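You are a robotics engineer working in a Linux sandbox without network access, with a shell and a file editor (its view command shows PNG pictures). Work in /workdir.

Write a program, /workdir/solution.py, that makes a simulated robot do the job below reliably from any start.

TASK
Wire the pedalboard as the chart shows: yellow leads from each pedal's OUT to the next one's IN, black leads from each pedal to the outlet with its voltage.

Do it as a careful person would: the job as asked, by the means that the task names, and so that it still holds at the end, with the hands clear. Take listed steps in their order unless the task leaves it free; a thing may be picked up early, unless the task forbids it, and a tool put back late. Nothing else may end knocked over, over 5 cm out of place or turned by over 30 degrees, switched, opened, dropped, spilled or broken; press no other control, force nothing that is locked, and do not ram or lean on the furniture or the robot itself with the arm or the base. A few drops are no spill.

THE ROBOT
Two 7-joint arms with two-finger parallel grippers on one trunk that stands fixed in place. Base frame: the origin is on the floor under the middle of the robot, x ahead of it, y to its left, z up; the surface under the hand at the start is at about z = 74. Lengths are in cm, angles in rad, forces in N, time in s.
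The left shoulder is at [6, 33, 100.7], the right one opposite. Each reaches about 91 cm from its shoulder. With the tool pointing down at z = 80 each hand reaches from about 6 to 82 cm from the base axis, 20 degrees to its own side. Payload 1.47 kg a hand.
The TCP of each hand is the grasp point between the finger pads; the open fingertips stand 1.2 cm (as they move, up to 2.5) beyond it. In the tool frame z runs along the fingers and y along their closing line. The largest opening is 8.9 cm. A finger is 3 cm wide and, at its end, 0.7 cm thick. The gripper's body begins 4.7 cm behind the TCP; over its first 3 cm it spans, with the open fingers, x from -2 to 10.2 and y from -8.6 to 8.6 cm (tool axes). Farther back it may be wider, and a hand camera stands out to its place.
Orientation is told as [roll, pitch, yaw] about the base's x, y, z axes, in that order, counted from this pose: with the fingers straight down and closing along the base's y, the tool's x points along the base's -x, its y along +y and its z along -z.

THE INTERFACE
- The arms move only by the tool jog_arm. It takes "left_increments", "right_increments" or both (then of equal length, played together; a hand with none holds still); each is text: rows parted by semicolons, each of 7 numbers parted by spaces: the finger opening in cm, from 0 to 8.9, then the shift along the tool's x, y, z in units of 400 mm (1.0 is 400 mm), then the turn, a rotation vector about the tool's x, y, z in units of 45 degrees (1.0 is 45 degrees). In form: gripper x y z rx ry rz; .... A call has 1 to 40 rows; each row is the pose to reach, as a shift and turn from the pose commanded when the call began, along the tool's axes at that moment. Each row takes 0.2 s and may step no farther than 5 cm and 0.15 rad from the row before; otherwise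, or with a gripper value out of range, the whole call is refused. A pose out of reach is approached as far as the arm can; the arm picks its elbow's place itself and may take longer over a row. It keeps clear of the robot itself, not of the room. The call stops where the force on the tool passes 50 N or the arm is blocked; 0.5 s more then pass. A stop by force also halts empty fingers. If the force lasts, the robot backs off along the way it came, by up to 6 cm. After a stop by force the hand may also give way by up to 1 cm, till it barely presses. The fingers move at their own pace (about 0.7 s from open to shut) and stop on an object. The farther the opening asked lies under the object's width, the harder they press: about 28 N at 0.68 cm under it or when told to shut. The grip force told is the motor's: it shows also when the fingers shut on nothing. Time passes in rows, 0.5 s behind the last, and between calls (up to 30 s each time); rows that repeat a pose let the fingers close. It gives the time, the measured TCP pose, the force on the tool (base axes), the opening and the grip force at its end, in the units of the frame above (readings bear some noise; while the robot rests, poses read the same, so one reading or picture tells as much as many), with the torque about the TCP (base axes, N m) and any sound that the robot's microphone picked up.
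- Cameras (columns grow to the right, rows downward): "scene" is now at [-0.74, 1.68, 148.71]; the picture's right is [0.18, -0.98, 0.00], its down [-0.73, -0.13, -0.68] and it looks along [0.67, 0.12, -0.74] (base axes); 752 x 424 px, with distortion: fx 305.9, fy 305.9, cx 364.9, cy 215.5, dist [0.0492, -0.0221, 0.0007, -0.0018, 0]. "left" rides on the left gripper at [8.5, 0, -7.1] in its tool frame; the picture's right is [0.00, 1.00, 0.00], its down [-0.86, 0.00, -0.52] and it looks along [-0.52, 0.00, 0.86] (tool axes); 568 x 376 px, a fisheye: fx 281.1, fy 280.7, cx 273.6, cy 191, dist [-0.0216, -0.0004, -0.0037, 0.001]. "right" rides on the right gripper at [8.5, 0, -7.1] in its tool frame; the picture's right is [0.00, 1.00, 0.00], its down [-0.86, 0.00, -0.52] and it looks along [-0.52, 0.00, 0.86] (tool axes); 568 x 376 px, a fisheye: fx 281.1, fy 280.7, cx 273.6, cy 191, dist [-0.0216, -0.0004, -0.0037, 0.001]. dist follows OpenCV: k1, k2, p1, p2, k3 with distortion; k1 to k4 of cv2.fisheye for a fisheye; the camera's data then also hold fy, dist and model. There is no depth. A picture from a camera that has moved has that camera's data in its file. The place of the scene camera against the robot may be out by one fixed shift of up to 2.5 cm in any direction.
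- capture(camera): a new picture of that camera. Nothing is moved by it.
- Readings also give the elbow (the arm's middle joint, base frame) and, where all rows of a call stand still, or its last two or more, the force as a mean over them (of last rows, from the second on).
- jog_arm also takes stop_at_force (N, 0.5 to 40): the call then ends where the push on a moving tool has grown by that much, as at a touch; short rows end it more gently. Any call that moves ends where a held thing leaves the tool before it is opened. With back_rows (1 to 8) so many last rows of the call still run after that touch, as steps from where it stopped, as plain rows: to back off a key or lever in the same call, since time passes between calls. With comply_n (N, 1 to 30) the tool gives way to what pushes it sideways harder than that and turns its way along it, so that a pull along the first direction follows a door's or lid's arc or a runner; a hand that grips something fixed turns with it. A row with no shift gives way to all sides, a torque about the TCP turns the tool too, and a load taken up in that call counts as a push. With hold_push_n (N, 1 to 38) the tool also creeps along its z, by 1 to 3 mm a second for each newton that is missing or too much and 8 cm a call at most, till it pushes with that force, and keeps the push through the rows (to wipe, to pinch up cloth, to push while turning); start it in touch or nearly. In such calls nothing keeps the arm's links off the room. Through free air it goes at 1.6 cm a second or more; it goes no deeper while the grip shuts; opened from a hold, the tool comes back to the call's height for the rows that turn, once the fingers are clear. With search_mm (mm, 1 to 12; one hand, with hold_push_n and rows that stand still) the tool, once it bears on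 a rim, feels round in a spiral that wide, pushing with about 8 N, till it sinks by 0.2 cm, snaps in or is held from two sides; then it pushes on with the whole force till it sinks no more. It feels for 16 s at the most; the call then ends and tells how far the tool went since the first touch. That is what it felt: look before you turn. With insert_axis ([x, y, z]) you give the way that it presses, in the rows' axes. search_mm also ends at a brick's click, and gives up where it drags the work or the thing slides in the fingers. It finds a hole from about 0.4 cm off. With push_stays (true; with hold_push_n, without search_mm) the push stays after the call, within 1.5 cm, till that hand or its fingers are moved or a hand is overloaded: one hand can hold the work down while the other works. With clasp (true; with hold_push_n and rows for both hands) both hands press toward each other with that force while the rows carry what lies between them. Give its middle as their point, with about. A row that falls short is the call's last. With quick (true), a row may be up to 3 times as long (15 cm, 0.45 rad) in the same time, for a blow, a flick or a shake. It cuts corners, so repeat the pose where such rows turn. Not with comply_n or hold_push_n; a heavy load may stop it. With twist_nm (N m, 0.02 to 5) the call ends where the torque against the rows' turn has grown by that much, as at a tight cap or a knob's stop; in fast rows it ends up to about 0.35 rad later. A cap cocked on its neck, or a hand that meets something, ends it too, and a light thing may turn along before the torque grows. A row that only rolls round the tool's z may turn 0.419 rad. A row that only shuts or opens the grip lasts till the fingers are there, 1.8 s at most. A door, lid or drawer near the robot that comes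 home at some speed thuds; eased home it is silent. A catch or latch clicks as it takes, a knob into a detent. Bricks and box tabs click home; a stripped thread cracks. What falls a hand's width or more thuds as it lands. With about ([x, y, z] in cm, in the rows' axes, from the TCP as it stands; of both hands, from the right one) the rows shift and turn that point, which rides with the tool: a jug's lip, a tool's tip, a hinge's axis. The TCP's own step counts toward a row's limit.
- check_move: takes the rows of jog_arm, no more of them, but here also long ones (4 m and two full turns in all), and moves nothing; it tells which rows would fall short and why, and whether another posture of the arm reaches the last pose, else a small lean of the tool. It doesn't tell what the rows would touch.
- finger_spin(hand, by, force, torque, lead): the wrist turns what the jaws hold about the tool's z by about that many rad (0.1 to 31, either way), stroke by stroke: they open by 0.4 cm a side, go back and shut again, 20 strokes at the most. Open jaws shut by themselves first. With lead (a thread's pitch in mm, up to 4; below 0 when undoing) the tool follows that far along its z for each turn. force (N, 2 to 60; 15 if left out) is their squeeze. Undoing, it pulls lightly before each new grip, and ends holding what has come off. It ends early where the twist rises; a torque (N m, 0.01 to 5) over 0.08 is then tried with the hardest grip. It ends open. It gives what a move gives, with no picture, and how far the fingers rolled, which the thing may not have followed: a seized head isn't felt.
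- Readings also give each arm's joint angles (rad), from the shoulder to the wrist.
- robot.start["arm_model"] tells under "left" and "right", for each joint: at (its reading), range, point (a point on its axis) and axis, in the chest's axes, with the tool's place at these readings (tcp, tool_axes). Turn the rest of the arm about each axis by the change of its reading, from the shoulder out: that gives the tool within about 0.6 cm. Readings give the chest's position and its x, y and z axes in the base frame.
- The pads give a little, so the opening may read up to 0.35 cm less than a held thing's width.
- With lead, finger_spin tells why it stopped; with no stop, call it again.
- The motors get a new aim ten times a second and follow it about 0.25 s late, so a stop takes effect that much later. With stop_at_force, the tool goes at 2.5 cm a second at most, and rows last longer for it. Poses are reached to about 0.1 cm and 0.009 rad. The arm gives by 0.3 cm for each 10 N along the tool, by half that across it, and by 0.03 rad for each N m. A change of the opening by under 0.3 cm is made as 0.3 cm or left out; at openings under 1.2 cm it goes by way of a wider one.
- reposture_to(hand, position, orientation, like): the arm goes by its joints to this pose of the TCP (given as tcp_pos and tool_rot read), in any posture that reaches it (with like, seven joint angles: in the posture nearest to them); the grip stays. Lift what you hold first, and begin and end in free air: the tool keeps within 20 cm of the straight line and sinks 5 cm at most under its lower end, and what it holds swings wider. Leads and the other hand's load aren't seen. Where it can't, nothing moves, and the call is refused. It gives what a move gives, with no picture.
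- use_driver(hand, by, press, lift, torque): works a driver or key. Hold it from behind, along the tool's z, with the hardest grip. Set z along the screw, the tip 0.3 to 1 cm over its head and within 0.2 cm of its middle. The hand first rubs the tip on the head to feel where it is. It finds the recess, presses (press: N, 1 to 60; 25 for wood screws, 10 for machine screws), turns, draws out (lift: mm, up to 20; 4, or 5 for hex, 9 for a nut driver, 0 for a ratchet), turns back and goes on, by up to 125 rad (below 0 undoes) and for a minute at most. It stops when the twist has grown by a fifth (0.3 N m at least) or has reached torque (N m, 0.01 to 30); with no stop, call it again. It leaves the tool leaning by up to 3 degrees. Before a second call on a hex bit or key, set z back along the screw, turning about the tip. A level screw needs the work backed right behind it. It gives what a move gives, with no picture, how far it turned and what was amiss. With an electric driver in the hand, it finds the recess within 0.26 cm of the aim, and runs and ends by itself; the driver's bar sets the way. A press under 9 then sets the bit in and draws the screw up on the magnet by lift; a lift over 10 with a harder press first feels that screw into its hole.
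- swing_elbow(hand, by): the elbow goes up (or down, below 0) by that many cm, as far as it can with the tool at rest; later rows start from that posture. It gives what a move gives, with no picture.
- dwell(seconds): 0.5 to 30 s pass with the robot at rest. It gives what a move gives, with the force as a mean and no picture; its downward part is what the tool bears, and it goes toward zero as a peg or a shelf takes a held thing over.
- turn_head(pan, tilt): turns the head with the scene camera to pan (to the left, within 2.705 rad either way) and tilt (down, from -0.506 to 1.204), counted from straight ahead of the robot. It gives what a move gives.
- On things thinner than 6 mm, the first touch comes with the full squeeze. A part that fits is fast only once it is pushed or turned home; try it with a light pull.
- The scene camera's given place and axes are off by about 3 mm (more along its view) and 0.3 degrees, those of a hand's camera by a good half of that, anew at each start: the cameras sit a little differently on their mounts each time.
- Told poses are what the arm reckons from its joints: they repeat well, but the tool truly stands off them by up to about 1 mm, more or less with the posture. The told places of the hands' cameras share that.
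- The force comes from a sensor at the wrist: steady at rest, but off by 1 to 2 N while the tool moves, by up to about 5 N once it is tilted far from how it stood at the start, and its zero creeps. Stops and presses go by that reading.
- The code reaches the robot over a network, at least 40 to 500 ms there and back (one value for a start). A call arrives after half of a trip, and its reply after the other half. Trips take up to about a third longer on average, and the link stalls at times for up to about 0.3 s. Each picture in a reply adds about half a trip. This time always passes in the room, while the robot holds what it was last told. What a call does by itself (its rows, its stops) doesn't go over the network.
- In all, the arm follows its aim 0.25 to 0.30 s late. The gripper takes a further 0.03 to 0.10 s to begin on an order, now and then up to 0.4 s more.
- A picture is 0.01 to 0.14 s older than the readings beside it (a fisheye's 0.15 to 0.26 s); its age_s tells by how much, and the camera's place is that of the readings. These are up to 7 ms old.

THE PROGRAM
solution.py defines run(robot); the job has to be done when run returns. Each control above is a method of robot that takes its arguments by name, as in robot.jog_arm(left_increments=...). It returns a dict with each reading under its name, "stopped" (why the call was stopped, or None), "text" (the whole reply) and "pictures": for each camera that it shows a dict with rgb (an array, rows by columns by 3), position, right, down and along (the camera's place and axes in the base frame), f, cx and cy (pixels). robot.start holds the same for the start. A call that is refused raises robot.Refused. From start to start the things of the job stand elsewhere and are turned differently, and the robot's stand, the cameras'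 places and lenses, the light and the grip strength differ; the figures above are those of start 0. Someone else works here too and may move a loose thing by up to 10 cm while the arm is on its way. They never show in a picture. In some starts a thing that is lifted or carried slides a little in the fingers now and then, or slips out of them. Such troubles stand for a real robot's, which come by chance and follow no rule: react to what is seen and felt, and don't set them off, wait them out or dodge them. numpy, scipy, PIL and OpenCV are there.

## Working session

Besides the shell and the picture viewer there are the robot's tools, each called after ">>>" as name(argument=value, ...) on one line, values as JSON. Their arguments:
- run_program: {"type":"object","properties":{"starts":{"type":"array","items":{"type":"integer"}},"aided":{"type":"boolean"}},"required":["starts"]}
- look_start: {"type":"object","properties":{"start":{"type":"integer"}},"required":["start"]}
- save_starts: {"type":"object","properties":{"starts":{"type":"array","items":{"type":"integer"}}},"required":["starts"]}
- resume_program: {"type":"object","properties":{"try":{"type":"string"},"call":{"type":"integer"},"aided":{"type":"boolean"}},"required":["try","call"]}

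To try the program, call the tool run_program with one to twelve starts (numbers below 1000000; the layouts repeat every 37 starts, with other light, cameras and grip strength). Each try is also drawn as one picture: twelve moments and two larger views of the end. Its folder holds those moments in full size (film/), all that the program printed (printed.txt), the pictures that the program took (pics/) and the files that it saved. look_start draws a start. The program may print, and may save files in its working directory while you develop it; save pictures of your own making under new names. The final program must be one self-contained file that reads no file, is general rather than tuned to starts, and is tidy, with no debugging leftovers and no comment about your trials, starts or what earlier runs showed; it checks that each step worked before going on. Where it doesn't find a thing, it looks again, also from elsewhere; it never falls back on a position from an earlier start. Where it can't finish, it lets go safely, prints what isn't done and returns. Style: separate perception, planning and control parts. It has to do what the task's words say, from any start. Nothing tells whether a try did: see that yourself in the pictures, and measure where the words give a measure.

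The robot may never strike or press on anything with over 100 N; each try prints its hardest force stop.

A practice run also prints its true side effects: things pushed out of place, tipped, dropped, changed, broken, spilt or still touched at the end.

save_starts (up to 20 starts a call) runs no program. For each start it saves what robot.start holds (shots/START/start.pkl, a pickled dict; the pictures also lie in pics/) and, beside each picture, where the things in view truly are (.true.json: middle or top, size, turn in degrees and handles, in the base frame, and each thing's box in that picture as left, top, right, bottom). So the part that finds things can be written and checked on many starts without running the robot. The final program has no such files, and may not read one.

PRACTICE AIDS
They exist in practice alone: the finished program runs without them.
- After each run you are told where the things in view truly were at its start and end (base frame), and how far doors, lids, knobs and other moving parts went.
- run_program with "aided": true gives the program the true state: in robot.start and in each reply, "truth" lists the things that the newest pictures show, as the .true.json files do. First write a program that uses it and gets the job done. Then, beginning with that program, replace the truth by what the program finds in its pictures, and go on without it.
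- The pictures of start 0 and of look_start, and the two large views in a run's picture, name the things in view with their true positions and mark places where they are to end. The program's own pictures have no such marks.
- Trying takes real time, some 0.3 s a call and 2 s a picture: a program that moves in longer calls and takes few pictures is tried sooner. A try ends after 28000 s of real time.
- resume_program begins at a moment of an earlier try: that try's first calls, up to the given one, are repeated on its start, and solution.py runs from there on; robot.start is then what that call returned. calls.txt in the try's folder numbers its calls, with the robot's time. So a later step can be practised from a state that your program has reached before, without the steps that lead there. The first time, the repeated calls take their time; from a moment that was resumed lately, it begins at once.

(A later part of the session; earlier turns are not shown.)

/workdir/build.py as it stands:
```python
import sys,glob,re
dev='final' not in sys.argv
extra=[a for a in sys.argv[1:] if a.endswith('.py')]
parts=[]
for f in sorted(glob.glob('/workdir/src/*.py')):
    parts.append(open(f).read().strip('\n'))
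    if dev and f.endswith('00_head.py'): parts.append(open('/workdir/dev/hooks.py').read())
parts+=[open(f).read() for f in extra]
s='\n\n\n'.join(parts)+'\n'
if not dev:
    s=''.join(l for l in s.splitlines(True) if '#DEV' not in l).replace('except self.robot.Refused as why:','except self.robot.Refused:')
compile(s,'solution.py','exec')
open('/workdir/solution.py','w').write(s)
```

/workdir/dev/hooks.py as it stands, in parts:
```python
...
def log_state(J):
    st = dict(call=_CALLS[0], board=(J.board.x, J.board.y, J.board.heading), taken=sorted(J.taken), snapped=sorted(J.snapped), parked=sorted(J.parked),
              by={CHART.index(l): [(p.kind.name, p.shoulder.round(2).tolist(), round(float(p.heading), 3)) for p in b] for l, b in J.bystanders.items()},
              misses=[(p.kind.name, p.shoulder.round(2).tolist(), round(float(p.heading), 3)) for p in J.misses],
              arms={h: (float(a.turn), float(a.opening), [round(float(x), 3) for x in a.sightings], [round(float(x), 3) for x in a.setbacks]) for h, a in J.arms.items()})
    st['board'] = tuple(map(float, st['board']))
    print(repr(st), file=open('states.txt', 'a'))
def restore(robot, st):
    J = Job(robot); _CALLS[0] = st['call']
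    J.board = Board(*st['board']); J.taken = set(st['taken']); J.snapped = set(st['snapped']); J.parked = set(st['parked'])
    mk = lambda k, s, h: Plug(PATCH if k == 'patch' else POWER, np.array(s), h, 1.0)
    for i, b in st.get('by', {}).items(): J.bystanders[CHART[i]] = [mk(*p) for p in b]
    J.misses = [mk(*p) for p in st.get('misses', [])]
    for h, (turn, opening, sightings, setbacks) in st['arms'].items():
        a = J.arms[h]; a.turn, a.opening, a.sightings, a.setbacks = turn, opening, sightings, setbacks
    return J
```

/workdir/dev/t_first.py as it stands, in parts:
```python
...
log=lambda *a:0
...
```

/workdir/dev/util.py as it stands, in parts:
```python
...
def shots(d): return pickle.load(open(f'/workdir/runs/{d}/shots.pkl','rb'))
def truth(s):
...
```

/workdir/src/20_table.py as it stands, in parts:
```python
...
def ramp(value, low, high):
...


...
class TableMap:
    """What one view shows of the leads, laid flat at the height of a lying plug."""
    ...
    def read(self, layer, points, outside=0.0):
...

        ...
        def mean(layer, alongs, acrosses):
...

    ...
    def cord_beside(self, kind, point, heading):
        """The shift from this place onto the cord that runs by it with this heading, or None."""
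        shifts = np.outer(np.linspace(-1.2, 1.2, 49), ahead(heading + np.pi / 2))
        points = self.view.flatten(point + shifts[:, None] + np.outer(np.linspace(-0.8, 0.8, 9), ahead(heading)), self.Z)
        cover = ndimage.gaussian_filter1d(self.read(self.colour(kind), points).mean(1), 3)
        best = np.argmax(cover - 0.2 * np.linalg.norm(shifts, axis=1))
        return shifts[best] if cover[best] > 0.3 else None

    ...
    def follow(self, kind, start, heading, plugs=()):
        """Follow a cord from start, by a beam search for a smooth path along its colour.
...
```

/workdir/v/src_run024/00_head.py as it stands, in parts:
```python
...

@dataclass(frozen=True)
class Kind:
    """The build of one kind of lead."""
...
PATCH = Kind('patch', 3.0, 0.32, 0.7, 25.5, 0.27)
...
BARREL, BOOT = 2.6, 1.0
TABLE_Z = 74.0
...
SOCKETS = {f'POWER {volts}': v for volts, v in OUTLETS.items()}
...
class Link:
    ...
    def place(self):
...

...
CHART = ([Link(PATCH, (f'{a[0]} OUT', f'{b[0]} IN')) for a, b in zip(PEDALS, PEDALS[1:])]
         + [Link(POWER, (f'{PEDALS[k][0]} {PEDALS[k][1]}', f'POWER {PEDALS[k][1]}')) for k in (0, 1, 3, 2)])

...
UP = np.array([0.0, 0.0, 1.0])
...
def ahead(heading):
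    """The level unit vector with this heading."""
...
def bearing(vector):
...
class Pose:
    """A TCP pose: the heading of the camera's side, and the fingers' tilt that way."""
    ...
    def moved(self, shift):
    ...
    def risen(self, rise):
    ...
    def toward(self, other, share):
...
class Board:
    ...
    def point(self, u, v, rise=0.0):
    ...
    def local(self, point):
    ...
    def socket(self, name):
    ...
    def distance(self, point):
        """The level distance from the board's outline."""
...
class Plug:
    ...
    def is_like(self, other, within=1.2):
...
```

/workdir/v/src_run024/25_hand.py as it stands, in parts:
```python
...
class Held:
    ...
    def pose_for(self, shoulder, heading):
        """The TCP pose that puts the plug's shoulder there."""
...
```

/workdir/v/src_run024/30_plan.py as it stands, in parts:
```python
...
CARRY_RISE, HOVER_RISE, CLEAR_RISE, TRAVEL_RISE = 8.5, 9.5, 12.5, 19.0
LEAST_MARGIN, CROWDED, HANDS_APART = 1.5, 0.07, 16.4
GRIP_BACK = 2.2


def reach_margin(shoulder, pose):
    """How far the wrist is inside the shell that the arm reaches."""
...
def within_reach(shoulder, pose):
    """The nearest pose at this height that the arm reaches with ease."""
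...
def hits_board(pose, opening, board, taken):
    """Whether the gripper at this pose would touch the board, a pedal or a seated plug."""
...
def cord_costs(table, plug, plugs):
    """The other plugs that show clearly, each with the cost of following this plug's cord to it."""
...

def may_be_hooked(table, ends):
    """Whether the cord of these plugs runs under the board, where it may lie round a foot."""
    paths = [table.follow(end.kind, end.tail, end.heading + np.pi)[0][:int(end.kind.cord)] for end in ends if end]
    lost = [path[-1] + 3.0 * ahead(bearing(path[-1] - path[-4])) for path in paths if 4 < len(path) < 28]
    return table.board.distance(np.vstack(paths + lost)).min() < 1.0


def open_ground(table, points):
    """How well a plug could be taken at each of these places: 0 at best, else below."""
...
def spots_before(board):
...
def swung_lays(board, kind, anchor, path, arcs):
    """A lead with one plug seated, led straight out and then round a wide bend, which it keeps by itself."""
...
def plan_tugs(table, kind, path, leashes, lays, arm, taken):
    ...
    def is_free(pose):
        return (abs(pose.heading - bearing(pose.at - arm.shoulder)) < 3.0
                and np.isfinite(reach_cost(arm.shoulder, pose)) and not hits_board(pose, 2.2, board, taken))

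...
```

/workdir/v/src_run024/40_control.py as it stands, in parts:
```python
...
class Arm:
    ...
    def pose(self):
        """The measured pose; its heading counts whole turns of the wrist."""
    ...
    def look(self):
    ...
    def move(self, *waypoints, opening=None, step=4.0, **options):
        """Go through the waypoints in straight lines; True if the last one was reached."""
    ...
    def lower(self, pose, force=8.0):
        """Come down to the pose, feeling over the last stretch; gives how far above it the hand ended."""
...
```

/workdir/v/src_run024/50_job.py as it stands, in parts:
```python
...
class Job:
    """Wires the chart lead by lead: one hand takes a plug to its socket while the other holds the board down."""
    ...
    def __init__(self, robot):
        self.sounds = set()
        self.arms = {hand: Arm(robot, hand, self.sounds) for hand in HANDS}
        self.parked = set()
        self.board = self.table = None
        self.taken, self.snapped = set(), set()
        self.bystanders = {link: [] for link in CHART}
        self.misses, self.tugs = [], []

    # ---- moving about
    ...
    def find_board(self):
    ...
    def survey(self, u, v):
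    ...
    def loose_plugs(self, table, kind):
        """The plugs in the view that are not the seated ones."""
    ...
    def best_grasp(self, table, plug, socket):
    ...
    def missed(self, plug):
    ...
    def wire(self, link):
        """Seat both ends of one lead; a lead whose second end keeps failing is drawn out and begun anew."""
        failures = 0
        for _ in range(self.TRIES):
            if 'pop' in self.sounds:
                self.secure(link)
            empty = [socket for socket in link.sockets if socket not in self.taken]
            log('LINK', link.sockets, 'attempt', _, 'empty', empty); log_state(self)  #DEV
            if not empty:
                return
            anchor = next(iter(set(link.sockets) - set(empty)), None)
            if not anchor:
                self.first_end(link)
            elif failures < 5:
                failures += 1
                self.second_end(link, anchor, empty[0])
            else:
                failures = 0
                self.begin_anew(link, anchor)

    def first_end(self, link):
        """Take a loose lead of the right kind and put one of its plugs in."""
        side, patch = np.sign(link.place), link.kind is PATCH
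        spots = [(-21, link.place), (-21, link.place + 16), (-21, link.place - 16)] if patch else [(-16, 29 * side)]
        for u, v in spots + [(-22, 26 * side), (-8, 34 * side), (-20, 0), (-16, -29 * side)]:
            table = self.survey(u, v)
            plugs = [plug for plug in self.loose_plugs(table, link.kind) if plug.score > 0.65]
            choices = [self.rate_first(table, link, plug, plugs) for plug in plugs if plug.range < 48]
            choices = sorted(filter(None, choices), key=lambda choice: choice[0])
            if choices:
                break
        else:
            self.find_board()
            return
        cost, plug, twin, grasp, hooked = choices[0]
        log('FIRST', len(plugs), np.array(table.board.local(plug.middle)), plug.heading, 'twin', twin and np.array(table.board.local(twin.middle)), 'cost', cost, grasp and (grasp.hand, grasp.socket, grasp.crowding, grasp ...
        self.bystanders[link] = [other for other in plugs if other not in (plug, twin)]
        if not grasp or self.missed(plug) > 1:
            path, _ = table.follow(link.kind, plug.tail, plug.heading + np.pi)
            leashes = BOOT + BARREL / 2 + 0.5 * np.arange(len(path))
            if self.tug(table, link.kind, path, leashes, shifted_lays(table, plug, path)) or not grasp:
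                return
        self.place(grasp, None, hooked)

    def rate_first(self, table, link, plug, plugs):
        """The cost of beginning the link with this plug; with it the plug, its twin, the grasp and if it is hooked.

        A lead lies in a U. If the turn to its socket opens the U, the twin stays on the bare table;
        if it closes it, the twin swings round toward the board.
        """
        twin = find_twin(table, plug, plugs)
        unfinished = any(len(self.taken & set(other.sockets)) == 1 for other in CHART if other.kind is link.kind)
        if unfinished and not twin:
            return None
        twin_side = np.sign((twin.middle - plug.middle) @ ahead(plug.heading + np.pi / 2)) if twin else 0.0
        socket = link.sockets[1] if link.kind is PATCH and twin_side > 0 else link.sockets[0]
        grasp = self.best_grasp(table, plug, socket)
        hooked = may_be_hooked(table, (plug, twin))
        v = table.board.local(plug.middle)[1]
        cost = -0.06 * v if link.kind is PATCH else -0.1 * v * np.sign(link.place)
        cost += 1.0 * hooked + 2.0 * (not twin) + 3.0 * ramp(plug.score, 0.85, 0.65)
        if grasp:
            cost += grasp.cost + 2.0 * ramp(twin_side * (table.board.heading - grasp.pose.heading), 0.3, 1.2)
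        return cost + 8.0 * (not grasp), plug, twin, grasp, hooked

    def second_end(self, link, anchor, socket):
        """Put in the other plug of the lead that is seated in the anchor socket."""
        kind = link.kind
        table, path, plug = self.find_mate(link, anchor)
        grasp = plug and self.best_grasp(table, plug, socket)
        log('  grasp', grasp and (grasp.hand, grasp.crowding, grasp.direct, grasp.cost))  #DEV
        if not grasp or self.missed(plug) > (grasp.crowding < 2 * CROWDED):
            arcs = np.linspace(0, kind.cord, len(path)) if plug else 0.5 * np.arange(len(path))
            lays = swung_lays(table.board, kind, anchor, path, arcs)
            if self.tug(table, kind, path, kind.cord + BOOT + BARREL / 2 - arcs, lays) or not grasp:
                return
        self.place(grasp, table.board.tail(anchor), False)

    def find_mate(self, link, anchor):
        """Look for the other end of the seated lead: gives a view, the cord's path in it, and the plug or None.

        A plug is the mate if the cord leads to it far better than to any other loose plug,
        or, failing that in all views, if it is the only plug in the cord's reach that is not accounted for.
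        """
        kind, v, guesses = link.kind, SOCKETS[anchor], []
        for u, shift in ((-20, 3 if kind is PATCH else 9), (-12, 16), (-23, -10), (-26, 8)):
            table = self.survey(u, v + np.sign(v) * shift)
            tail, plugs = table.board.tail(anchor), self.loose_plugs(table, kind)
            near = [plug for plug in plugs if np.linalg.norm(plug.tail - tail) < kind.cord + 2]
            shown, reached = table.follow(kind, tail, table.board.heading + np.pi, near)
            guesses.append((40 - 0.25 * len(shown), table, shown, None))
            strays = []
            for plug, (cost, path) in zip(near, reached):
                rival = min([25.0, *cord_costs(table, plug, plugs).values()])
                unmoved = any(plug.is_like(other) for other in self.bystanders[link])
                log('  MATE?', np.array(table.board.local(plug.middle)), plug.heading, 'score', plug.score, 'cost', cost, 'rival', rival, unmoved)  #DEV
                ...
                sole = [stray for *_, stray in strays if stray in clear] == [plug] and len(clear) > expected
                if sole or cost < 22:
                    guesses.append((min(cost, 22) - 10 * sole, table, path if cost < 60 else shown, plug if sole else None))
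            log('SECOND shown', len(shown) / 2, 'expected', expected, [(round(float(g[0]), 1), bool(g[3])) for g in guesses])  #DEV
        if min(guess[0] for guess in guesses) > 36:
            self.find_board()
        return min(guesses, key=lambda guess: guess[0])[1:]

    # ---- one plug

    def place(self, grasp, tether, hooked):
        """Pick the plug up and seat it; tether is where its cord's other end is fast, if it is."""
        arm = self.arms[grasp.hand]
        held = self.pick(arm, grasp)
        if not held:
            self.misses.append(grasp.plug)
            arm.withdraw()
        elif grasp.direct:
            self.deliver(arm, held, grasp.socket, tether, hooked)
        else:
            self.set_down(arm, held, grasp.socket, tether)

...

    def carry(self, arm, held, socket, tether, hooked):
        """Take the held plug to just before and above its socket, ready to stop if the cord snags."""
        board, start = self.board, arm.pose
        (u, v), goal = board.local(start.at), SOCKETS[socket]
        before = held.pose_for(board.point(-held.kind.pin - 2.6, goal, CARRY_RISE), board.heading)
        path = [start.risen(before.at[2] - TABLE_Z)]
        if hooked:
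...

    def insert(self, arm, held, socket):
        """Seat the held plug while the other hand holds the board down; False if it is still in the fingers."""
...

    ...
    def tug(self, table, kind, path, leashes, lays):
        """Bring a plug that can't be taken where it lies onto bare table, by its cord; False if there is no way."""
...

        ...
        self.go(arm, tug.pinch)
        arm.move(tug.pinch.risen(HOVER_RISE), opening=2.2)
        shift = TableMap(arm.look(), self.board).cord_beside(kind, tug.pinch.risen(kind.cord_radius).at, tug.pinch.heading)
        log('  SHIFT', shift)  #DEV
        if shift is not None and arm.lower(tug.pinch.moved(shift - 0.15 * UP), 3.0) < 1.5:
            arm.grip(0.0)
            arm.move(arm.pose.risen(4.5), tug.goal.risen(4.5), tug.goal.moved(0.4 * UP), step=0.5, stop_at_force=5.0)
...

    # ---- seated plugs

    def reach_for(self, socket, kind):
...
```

```bash
cd /workdir && python - <<'E'
def sub(p,a,b):
    s=open(p).read(); assert s.count(a)==1,(p,a,s.count(a)); open(p,'w').write(s.replace(a,b))
sub('src/00_head.py',"for k in (0, 1, 3, 2)])","for k in (0, 3, 1, 2)])")

P='src/30_plan.py'
sub(P,'''def may_be_hooked(table, ends):
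    """Whether the cord of these plugs runs under the board, where it may lie round a foot."""
    paths = [table.follow(end.kind, end.tail, end.heading + np.pi)[0][:int(end.kind.cord)] for end in ends if end]
    lost = [path[-1] + 3.0 * ahead(bearing(path[-1] - path[-4])) for path in paths if 4 < len(path) < 28]
    return table.board.distance(np.vstack(paths + lost)).min() < 1.0
''','''def rate_mates(table, kind, anchor, plugs, bystanders):
    """What one view tells of the other end of the lead in the anchor socket, as (doubt, cord's path, plug or None).

    A plug is the mate if the cord leads to it far better than to any other loose plug. It is the mate too
    if there is one plug more within the cord's reach than the bystanders account for, and it fits best by far.
    """
    tail = table.board.tail(anchor)
    near, expected = ([plug for plug in group if np.linalg.norm(plug.tail - tail) < kind.cord + 2]
                      for group in (plugs, bystanders))
    shown, reached = table.follow(kind, tail, table.board.heading + np.pi, near)
    merits = [min([25.0, *cord_costs(table, plug, plugs).values()]) - min(cost, 25.0)
              - 10 * any(plug.is_like(other) for other in bystanders) - 10 * ramp(plug.score, 0.75, 0.55)
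              for plug, (cost, _) in zip(near, reached)]
    log('  MATES', len(shown) / 2, 'expected', len(expected), [(np.array(table.board.local(p.middle)).round(1).tolist(), round(float(p.heading), 1), round(float(p.score), 2), round(float(c), 1), round(float(m), 1)) for p, (c, _), m in zip(near, reached, merits)])  #DEV
    guesses = [(40 - 0.25 * len(shown), shown, None)]
    if near:
        best, (second, first) = np.argmax(merits), sorted(merits + [-np.inf])[-2:]
        cost, path = reached[best]
        surplus = sum(plug.score > 0.75 for plug in near) > len(expected)
        if first > 10 and first > second + 4:
            guesses.append((0.0, path, near[best]))
        elif surplus and first > -5 and first > second + 10:
            guesses.append((min(cost, 22) - 14, path if cost < 60 else shown, near[best]))
        elif first > -5 and cost < 22:
            guesses.append((cost + 8, path, None))
    return min(guesses, key=lambda guess: guess[0])


def may_be_hooked(table, ends):
    """Whether the cord of these plugs runs under the board, where it may lie round a foot."""
    paths = [table.follow(end.kind, end.tail, end.heading + np.pi)[0] for end in ends]
    paths = [path[:int(2 * ends[0].kind.cord / len(ends))] for path in paths]
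    lost = [path[-1] + 3.0 * ahead(bearing(path[-1] - path[-4])) for path in paths if 4 < len(path) < 28]
    return table.board.distance(np.vstack(paths + lost)).min() < 1.0
''')
sub(P,'''@dataclass
class Lay:''','''def plan_hoist(board, kind, shoulder, start):
    """The poses that haul a held lead out from the board, low down, and the one at which it then hangs free."""
    u, v = board.local(start.at)
    up = start.risen(10.0)
    hauls = [Pose(board.point(0, v, 15.0) - (kind.cord + 3) * ahead(board.heading + np.sign(v) * swing),
                  board.heading, start.tilt) for swing in np.arange(0, 1.2, 0.1)]
    far = next((pose for pose in hauls if reach_margin(shoulder, pose) > 4 and np.hypot(*pose.at[:2]) > 28), hauls[-1])
    high = Pose(board.point(-20, v, kind.cord + 8), board.heading, HANGING_TILT)
    return [up, up.moved(-max(u + 16, 0) * ahead(board.heading)), within_reach(shoulder, far)], within_reach(shoulder, high)


def plan_landing(table, kind, socket, shoulder, tried):
    """Where the lower plug of a hanging lead is to touch down: on bare table, a cord's length from the socket."""
    spots, tail = spots_before(table.board), table.board.tail(socket)
    score = np.mean([open_ground(table, spots + share * (tail - spots)) for share in (0.0, 0.15, 0.3)], axis=0)
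    score -= 0.5 * abs(np.linalg.norm(spots - tail, axis=1) - (kind.cord - 1))
    score -= 0.3 * abs(table.board.local(spots)[0] + 19)
    score -= 0.3 * np.maximum(np.linalg.norm((spots - shoulder)[:, :2], axis=1) - 62, 0)
    for spot in tried:
        score -= 2.0 * ramp(np.linalg.norm(spots - spot, axis=1), 6, 2)
    return spots[score.argmax()]


def laying_arc(kind, shoulder, landing, goal):
    """The poses that lay a hanging lead out from the landing to the goal, taut, so that it can't fold up."""
    over = Pose(landing + (kind.cord + 8) * UP, goal.heading, HANGING_TILT)
    span = np.linalg.norm((goal.at - landing)[:2])
    arc = [over.toward(goal, share).risen(np.sqrt(max((kind.cord + 6 - 5 * share) ** 2 - (share * span) ** 2, 150)))
           for share in (0.25, 0.5, 0.75, 0.9)]
    return [within_reach(shoulder, pose) for pose in [over] + arc] + [goal]


@dataclass
class Lay:''')
sub(P,"GRIP_BACK = 2.2\n","GRIP_BACK, HANGING_TILT = 2.2, 0.6\n")
sub(P,"bearing(pose.at - arm.shoulder)) < 3.0","bearing(pose.at - arm.shoulder)) < 3.15")

J='src/50_job.py'
sub(J,"        self.misses, self.tugs = [], []\n","        self.mate_sides = {link: np.sign(link.place) for link in CHART}\n        self.misses, self.tugs, self.landings = [], [], []\n")
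sub(J,'''            elif failures < 5:
                failures += 1
                self.second_end(link, anchor, empty[0])
''','''            elif failures < 4:
                failures += 1 if self.second_end(link, anchor, empty[0]) else 2
''')
sub(J,"        cost, plug, twin, grasp, hooked = choices[0]\n","        cost, plug, twin, grasp, hoist = choices[0]\n")
sub(J,"        self.place(grasp, None, hooked)\n","        self.place(grasp, None, hoist)\n")
sub(J,'''        hooked = may_be_hooked(table, (plug, twin))
        v = table.board.local(plug.middle)[1]
        cost = -0.06 * v if link.kind is PATCH else -0.1 * v * np.sign(link.place)
        cost += 1.0 * hooked + 2.0 * (not twin) + 3.0 * ramp(plug.score, 0.85, 0.65)
        if grasp:
            cost += grasp.cost + 2.0 * ramp(twin_side * (table.board.heading - grasp.pose.heading), 0.3, 1.2)
        return cost + 8.0 * (not grasp), plug, twin, grasp, hooked
''','''        ends = [plug, twin] if twin else [plug]
        hoist = may_be_hooked(table, ends)
        v = np.mean([table.board.local(end.middle)[1] for end in ends])
        if link.kind is PATCH:
            cost = -0.06 * v + 1.0 * hoist
        else:
            hoist |= np.linalg.norm(plug.middle - table.board.socket(socket)) < 20
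            cost = 0.15 * abs(v) + 5.0 * ramp(-v * np.sign(link.place), 0, 15)
        cost += 2.0 * (not twin) + 3.0 * ramp(plug.score, 0.85, 0.65)
        if grasp:
            closing = ramp(twin_side * (table.board.heading - grasp.pose.heading), 0.3, 1.2)
            cost += grasp.cost + 2.0 * closing * (not hoist)
        return cost + 8.0 * (not grasp), plug, twin, grasp, hoist
''')
s=open(J).read()
a=s.index("    def second_end("); b=s.index("    # ---- one plug")
s=s[:a]+'''    def second_end(self, link, anchor, socket):
        """Work toward seating the other plug of the lead in the anchor socket; False if there is no way to."""
        kind = link.kind
        table, path, plug = self.find_mate(link, anchor)
        grasp = plug and self.best_grasp(table, plug, socket)
        log('  grasp', grasp and (grasp.hand, grasp.crowding, grasp.direct, grasp.cost))  #DEV
        if not grasp or self.missed(plug) > (grasp.crowding < 2 * CROWDED):
            arcs = np.linspace(0, kind.cord, len(path)) if plug else 0.5 * np.arange(len(path))
            lays = swung_lays(table.board, kind, anchor, path, arcs)
            if self.tug(table, kind, path, kind.cord + BOOT + BARREL / 2 - arcs, lays):
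                return True
        if grasp:
            self.place(grasp, table.board.tail(anchor), False)
        return bool(grasp)

    def find_mate(self, link, anchor):
        """Look for the other end of the seated lead: gives a view, the cord's path in it, and the plug or None."""
        kind, v, guesses = link.kind, SOCKETS[anchor], []
        side = self.mate_sides.get(anchor, np.sign(v))
        for u, shift in ((-20, 3 if kind is PATCH else 11), (-12, 16), (-23, -10), (-26, 8)):
            table = self.survey(u, v + side * shift)
            doubt, path, plug = rate_mates(table, kind, anchor, self.loose_plugs(table, kind), self.bystanders[link])
            guesses.append((doubt, table, path, plug))
            if doubt <= 0:
                break
        if min(guess[0] for guess in guesses) > 36:
            self.find_board()
        return min(guesses, key=lambda guess: guess[0])[1:]

'''+s[b:]
s=s.replace("        self.mate_sides = {link: np.sign(link.place) for link in CHART}\n","        self.mate_sides = {}\n")
a=s.index("    def carry("); b=s.index("    def insert(")
s=s[:a]+'''    def carry(self, arm, held, socket, tether, hoist):
        """Take the held plug to just before and above its socket, ready to stop if the cord snags."""
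        board, start = self.board, arm.pose
        u, goal = board.local(start.at)[0], SOCKETS[socket]
        before = held.pose_for(board.point(-held.kind.pin - 2.6, goal, CARRY_RISE), board.heading)
        log('CARRY hoist', hoist)  #DEV
        if hoist:
            return self.hoist(arm, held.kind) and self.lay_out(arm, held.kind, socket, before)
        path = [start.risen(before.at[2] - TABLE_Z)]
        if u > -7:
            path.append(path[0].moved(-(u + 8) * ahead(board.heading)))
        if tether is None:
            path.append(held.pose_for(board.point(-11, goal, CARRY_RISE), board.heading))
        return arm.move(*path, before, step=0.5, stop_at_force=5.0 if tether is not None else 8.0)

    def hoist(self, arm, kind):
        """Draw the held lead free of the board and of other cords until it hangs; False if it stays caught."""
        haul, high = plan_hoist(self.board, kind, arm.shoulder, arm.pose)
        arm.move(*haul, step=0.5, stop_at_force=8.0)
        return arm.move(high, step=0.5, stop_at_force=8.0)

    def lay_out(self, arm, kind, socket, before):
        """Bring the hanging lead down to this pose, leaving its other plug on bare table."""
        landing = plan_landing(self.table, kind, socket, arm.shoulder, self.landings)
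        log('LANDING', np.array(self.board.local(landing)))  #DEV
        self.landings.append(landing)
        self.mate_sides[socket] = np.sign(self.board.local(landing)[1] - SOCKETS[socket])
        over, *arc = laying_arc(kind, arm.shoulder, landing, before)
        arm.move(over, over, over, over, step=0.5, stop_at_force=8.0)
        return arm.move(*arc, step=0.5, stop_at_force=8.0)

'''+s[b:]
s=s.replace("tether, hooked","tether, hoist")
s=s.replace("with it the plug, its twin, the grasp and if it is hooked.","with it the plug, its twin, the grasp and whether to hoist.")
s=s.replace('''        arm.move(tug.pinch.risen(HOVER_RISE), opening=2.2)
        shift = TableMap(arm.look(), self.board).cord_beside(kind, tug.pinch.risen(kind.cord_radius).at, tug.pinch.heading)
        log('  SHIFT', shift)  #DEV
        if shift is not None and arm.lower(tug.pinch.moved(shift - 0.15 * UP), 3.0) < 1.5:
''','''        pinch = self.line_up(arm, kind, tug.pinch)
        if pinch and arm.lower(pinch.moved(-0.15 * UP), 3.0) < 1.5:
''')
s=s.replace('''    # ---- seated plugs
''','''    def line_up(self, arm, kind, pinch):
        """Move in above the cord, which may arch over the table; gives the pinch that lies on it, or None."""
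        for _ in range(3):
            arm.move(pinch.risen(HOVER_RISE), opening=2.2)
            shift = TableMap(arm.look(), self.board).cord_beside(kind, pinch.risen(kind.cord_radius).at, pinch.heading)
            log('  SHIFT', shift)  #DEV
            if shift is None:
                return None
            pinch = pinch.moved(shift)
            if np.linalg.norm(shift) < 0.8:
                return None if hits_board(pinch, 2.2, self.board, self.taken) else pinch
        return None

    # ---- seated plugs
''')
open(J,'w').write(s)
sub('src/20_table.py',"np.outer(np.linspace(-1.2, 1.2, 49), ahead","np.outer(np.linspace(-2.5, 2.5, 101), ahead")
sub('src/20_table.py',"cover - 0.2 * np.linalg.norm(shifts, axis=1))","cover - 0.15 * np.linalg.norm(shifts, axis=1))")
sub('dev/hooks.py',"snapped=sorted(J.snapped), parked","snapped=sorted(J.snapped), sides={k: float(v) for k, v in J.mate_sides.items()}, parked")
sub('dev/hooks.py',"    mk = lambda","    J.mate_sides = dict(st.get('sides', {}))\n    mk = lambda")
E
cat dev/t_first.py; cat dev/hl.py
```

```text
from dev.t_m import *
from dev.hl_util import *
log=lambda *a:0
import dev.util as U; U.log=log
class R:
    start={'chest position':[0,0,100.7]}
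def firsts(d):
    out=[];i=None;taken=set();seen=set()
    for l in open(f'/workdir/runs/{d}/log.txt'):
        m=re.match(r'\s*\[shot (\d+)',l)
        if m: i=int(m[1])
        if l.startswith('LINK'):
            s=ast.literal_eval(l[5:l.index(' attempt')]); e=ast.literal_eval(l[l.index('empty')+6:]); taken|=set(s)-set(e)
        if l.startswith('FIRST') and s not in seen: seen.add(s); out.append((i,s,set(taken)))
    return out
if __name__=='__main__':
  for d in sys.argv[1:]:
    print(d)
    for i,s,taken in firsts(d):
        J=Job(R); J.board=b=board_at(d,i); J.taken=taken; link=[l for l in CHART if l.sockets==s][0]
        J.taken={x for l in CHART if set(l.sockets)<=taken for x in l.sockets}
        t=TableMap(shot(d,i),b); plugs=[p for p in J.loose_plugs(t,link.kind) if p.score>0.65]
        ch=sorted(filter(None,[J.rate_first(t,link,p,plugs) for p in plugs if p.range<48]),key=lambda c:c[0])
        print(f' {i:3d} {s[0]:10s}',' | '.join('(%.0f,%.0f)'%b.local(p.middle)+(f' {g.hand[0]} h{g.pose.heading:.1f} x{g.crowding:.2f}' if g else ' -')+('' if tw else ' notwin')+' HOOK'*int(hk)+f' {c:.1f}' for c,p,tw,g,hk in ch[:4]))
import sys,re,ast
def clean(l): return re.sub(r'np\.float\d\d\(([^)]*)\)',r'\1',l).replace('np.True_','T').replace('np.False_','F').replace('array','')
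def nums(s): return [float(x) for x in re.findall(r'-?\d+\.?\d*(?:e-?\d+)?',s)]
out=[];cur='';shot=None;first=True;link=None
for l in open(f'/workdir/runs/{sys.argv[1]}/log.txt'):
    l=clean(l.strip()); m=re.match(r'\[shot (\d+) call (\d+)',l)
    if m:
        shot=m[1]
        if first: cur+=f' #{m[1]}c{m[2]}'; first=False
        continue
    if l.startswith('LINK'):
        if l.endswith('[]'): continue
        k=l.split(')')[0]
        out.append(cur); cur=('== '+k[6:].replace("'",'')+'\n' if k!=link else '')+' a'+l.split('attempt ')[1][:2].strip(); link=k; first=True
    elif l.startswith('FIRST'): n=nums(l); cur+=f' F{int(n[0])}({n[1]:.0f},{n[2]:.0f})'+('notwin' if 'twin None' in l else '')+(' '+l.split("('")[1][0] if "('" in l else ' nograsp')
    elif l.startswith('MATE?'):
        n=nums(l); last=f'({n[0]:.0f},{n[1]:.0f}){min(n[4],99):.0f}/{n[5]:.0f}'; continue
    elif l.startswith('SECOND'): cur+=' S-'; last='elim' if 'True' in l else 'none'
    elif l.startswith('grasp'): cur+=' '+last; cur+=' nograsp' if 'None' in l else ' '+l.split("'")[1][0]+('' if ' T' in l else '!indirect')
    elif l.startswith('HOVER'): cur+=' H'+('none' if l.startswith('HOVER []') else 'nograsp' if l.endswith('None') else f'{nums(l)[5]:.2f}')
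    elif l.startswith('HOLD'):
        n=nums(l); cur+=f' g{n[0]:.2f}:'+(f'{n[1]+n[4]:.2f}' if len(n)>4 else 'NO')
    elif l.startswith('INSERT'): cur+=' SNAP' if 'snap' in l else ' nosnap'
    elif l.startswith('TUG'): cur+=' TUG'+('None' if 'None' in l else '(%.0f,%.0f>%.0f,%.0f)'%tuple(nums(l)[:4]))
    elif l.startswith('CARRY'): cur+=' hooked'*('True' in l)
    elif l.startswith('BOARD'): cur+=' NOBOARD'*('None' in l)
    elif re.match(r'\d+ [lr] ',l):
        if 'stopped' in l and ('blocked' in l or 'left the' in l or 'passed' in l): cur+=f' STOP@{l.split()[0]}['+l.split('hand):')[-1][:30]+']'
        if 'hold_push' in l: cur+=' search'
        for w in ('pop','thud','crack'): cur+=f' {w.upper()}@{l.split()[0]}'*(w in l)
    elif not re.match('PUSH|BEAR|STEADY|ENTER|SHIFT \\[',l): cur+=' '+re.sub(r'\s+',' ',l)[:60]
out.append(cur)
if len(sys.argv)>2: out=out[int(sys.argv[2]):]
print('\n'.join(out))
```

```bash
cd /workdir && python - <<'E'
p='dev/hl.py'; s=open(p).read()
s=s.replace("""    elif l.startswith('MATE?'):""","""    elif l.startswith('MATES'):
        ms=ast.literal_eval(l[l.index('['):].replace('inf','99')); m=max(ms,key=lambda m:m[4],default=None)
        cur+=' M'+(f'({m[0][0]:.0f},{m[0][1]:.0f})h{m[1]} {m[3]:.0f}/{m[4]:.0f}' if m else '-'); last=''
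    elif l.startswith('MATE?'):""")
s=s.replace("' hooked'*","' hoist'*")
open(p,'w').write(s)
E
python -m dev.t_first 019_start0 019_start1 019_start13 019_start26 022_start7 022_start24 2>&1 | grep -E "^0|9V|24V|Error|line" | cut -c1-220
```

```text
019_start0
  34 FUZZ 9V    (-17,37) l h3.2 x0.00 5.5 | (-17,33) l h3.2 x0.00 7.5 | (-7,19) - HOOK 11.2 | (-8,23) - HOOK 11.2
  55 REVERB 24V (-14,-32) r h2.6 x0.00 HOOK 4.9 | (-12,-29) r h2.5 x0.00 HOOK 4.9 | (-1,-37) r h3.3 x0.05 HOOK 6.1 | (-1,-41) r h-3.0 x0.06 HOOK 6.4
019_start1
  31 FUZZ 9V    (-9,25) l h-2.5 x0.00 HOOK 3.8 | (-18,38) l h-2.9 x0.00 6.1 | (-19,42) l h-2.9 x0.00 8.1 | (-7,22) - HOOK 11.6
  55 REVERB 24V (-11,-26) r h2.7 x0.00 HOOK 3.9 | (-9,-23) r h2.7 x0.00 HOOK 3.9 | (-24,-37) r h-2.9 x0.00 5.4 | (-24,-33) r h-2.9 x0.00 7.4
019_start13
  26 FUZZ 9V    (-14,29) l h2.6 x0.00 HOOK 4.8 | (-20,40) l h2.9 x0.00 6.0 | (-12,32) l h2.7 x0.19 HOOK 7.2 | (-21,37) l h2.9 x0.00 8.0
  45 REVERB 24V (-14,-31) r h3.2 x0.00 HOOK 4.5 | (-15,-27) r h3.1 x0.00 HOOK 4.5 | (-13,-38) r h2.8 x0.00 6.2 | (-15,-42) r h2.8 x0.00 8.2
019_start26
  32 FUZZ 9V    (-8,27) l h2.9 x0.00 HOOK 4.5 | (-7,31) l h2.9 x0.00 HOOK 4.5 | (-17,40) l h3.1 x0.00 5.9 | (-17,36) l h3.1 x0.00 7.9
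  93 REVERB 24V (-11,-25) r h2.8 x0.00 HOOK 3.7 | (-10,-22) r h2.8 x0.00 HOOK 3.7 | (-13,-35) r h2.9 x0.00 HOOK 5.7 | (-14,-39) r h2.9 x0.00 7.7
022_start7
  26 FUZZ 9V    (-11,25) l h-3.0 x0.00 HOOK 3.7 | (-10,21) l h-3.0 x0.00 HOOK 3.8 | (-21,41) l h3.0 x0.00 6.2 | (-21,37) l h3.0 x0.00 8.1
  46 REVERB 24V (-9,-24) r h2.7 x0.07 HOOK 4.8 | (-8,-22) r h2.9 x0.10 HOOK 5.1 | (-11,-34) r h2.6 x0.00 HOOK 5.7 | (-13,-38) r h2.6 x0.00 7.6
022_start24
  28 FUZZ 9V    (-9,38) l h3.2 x0.00 HOOK 6.2 | (-9,42) l h3.2 x0.00 6.3 | (-6,26) - HOOK 11.6 | (-5,22) - HOOK 11.6
  70 REVERB 24V (2,-38) r h-2.6 x0.00 HOOK 6.2 | (4,-42) r h-2.6 x0.01 6.3 | (-5,-34) r h3.4 x0.16 HOOK 7.4 | (-8,-33) r h3.3 x0.15 notwin HOOK 8.9
```

```bash
cd /workdir && python - <<'E'
from dev.t_m import *
for s in (0,):
    for t in truth(s):
        if 'patch' not in t['name']: print({k:v for k,v in t.items() if k not in('box',)})
print([ (s,len([t for t in truth(s) if t['name']=='power plug'])) for s in range(37)])
E
```

```text
{'name': 'power lead', 'centre': [63.6, 48.9, 74.3], 'corners': [[55.7, 50.4, 74.6], [56.0, 46.4, 74.6], [70.3, 48.1, 74.2], [70.0, 51.1, 74.2]], 'top_z': 74.6}
{'name': 'power plug', 'centre': [53.9, 46.3, 74.6], 'size': [1.2, 1.2, 4.6], 'yaw': 76.0, 'tilt': 90, 'foot_top_z': [74.0, 75.2]}
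{'name': 'power plug', 'centre': [53.6, 50.3, 74.6], 'size': [1.2, 1.2, 4.6], 'yaw': -22.0, 'tilt': 90, 'foot_top_z': [74.0, 75.2]}
{'name': 'power lead', 'centre': [70.7, 39.8, 74.2], 'corners': [[65.2, 36.5, 74.6], [65.8, 32.6, 74.6], [75.7, 44.3, 74.2], [74.2, 46.0, 74.2]], 'top_z': 74.6}
{'name': 'power plug', 'centre': [63.8, 32.2, 74.6], 'size': [1.2, 1.2, 4.6], 'yaw': 95.0, 'tilt': 90, 'foot_top_z': [74.0, 75.2]}
{'name': 'power plug', 'centre': [63.1, 36.2, 74.6], 'size': [1.2, 1.2, 4.6], 'yaw': -74.0, 'tilt': 90, 'foot_top_z': [74.0, 75.2]}
{'name': 'power lead', 'centre': [65.8, -23.4, 74.6], 'corners': [[58.2, -20.9, 74.6], [70.0, -28.0, 74.3], [72.0, -24.7, 74.9], [60.4, -17.6, 74.6]], 'top_z': 75.0}
[(0, 4), (1, 4), (2, 4), (3, 4), (4, 4), (5, 4), (6, 4), (7, 4), (8, 4), (9, 4), (10, 4), (11, 4), (12, 4), (13, 4), (14, 4), (15, 4), (16, 4), (17, 4), (18, 4), (19, 4), (20, 4), (21, 4), (22, 4), (23, 4), (24, 4), (25, 4), (26, 4), (27, 4), (28, 4), (29, 4), (30, 4), (31, 4), (32, 4), (33, 4), (34, 4), (35, 4), (36, 4)]
```

```bash
cd /workdir && python - <<'E'
import glob,re,collections
d=collections.defaultdict(list)
for f in glob.glob('runs/*/shot001.pkl')+glob.glob('runs/*/shots.pkl'):
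    m=re.match(r'runs/(\d+)_start(\d+)',f)
    if m: d[int(m[2])%37].append(m[1]+('' if 'shot001' in f else 'o'))
for k in sorted(d): print(k,sorted(d[k])[-3:],end='; ')
E
grep -h -m1 "^BOARD" runs/019_start*/log.txt runs/022_start*/log.txt
```

```text
0 ['012', '019', '022']; 1 ['019', '023', '024']; 2 ['006o']; 3 ['006o']; 4 ['006o']; 5 ['006o']; 6 ['006o']; 7 ['022', '023', '024']; 8 ['006o']; 9 ['006o']; 10 ['006o']; 11 ['006o']; 12 ['011']; 13 ['011', '012', '019']; 16 ['011']; 17 ['011']; 21 ['011']; 24 ['022', '023', '024']; 26 ['022', '023', '024']; 33 ['011']; BOARD [70.58 13.4  -0.27]
BOARD [62.06  3.22 -2.48]
BOARD [69.11  2.91 -2.57]
BOARD [54.27 13.2  -0.2 ]
BOARD [70.67 13.3  -0.3 ] 0.29
BOARD [50.59 13.29  0.35] -0.07
BOARD [54.28 13.21 -0.27] 0.27
BOARD [70.99 13.49 -8.08] -0.23
```

```bash
cd /workdir && cat > dev/e15.py <<'E'
def run(robot):
    J=Job(robot)
    if not J.find_board(): log('NO BOARD'); return
    for u,v in ((-21,17.2),(-16,29),(-16,-29),(-21,-17.2)):
        log('SURVEY',u,v); J.survey(u,v)
E
python build.py dev/e15.py
```

```text
(no output)
```

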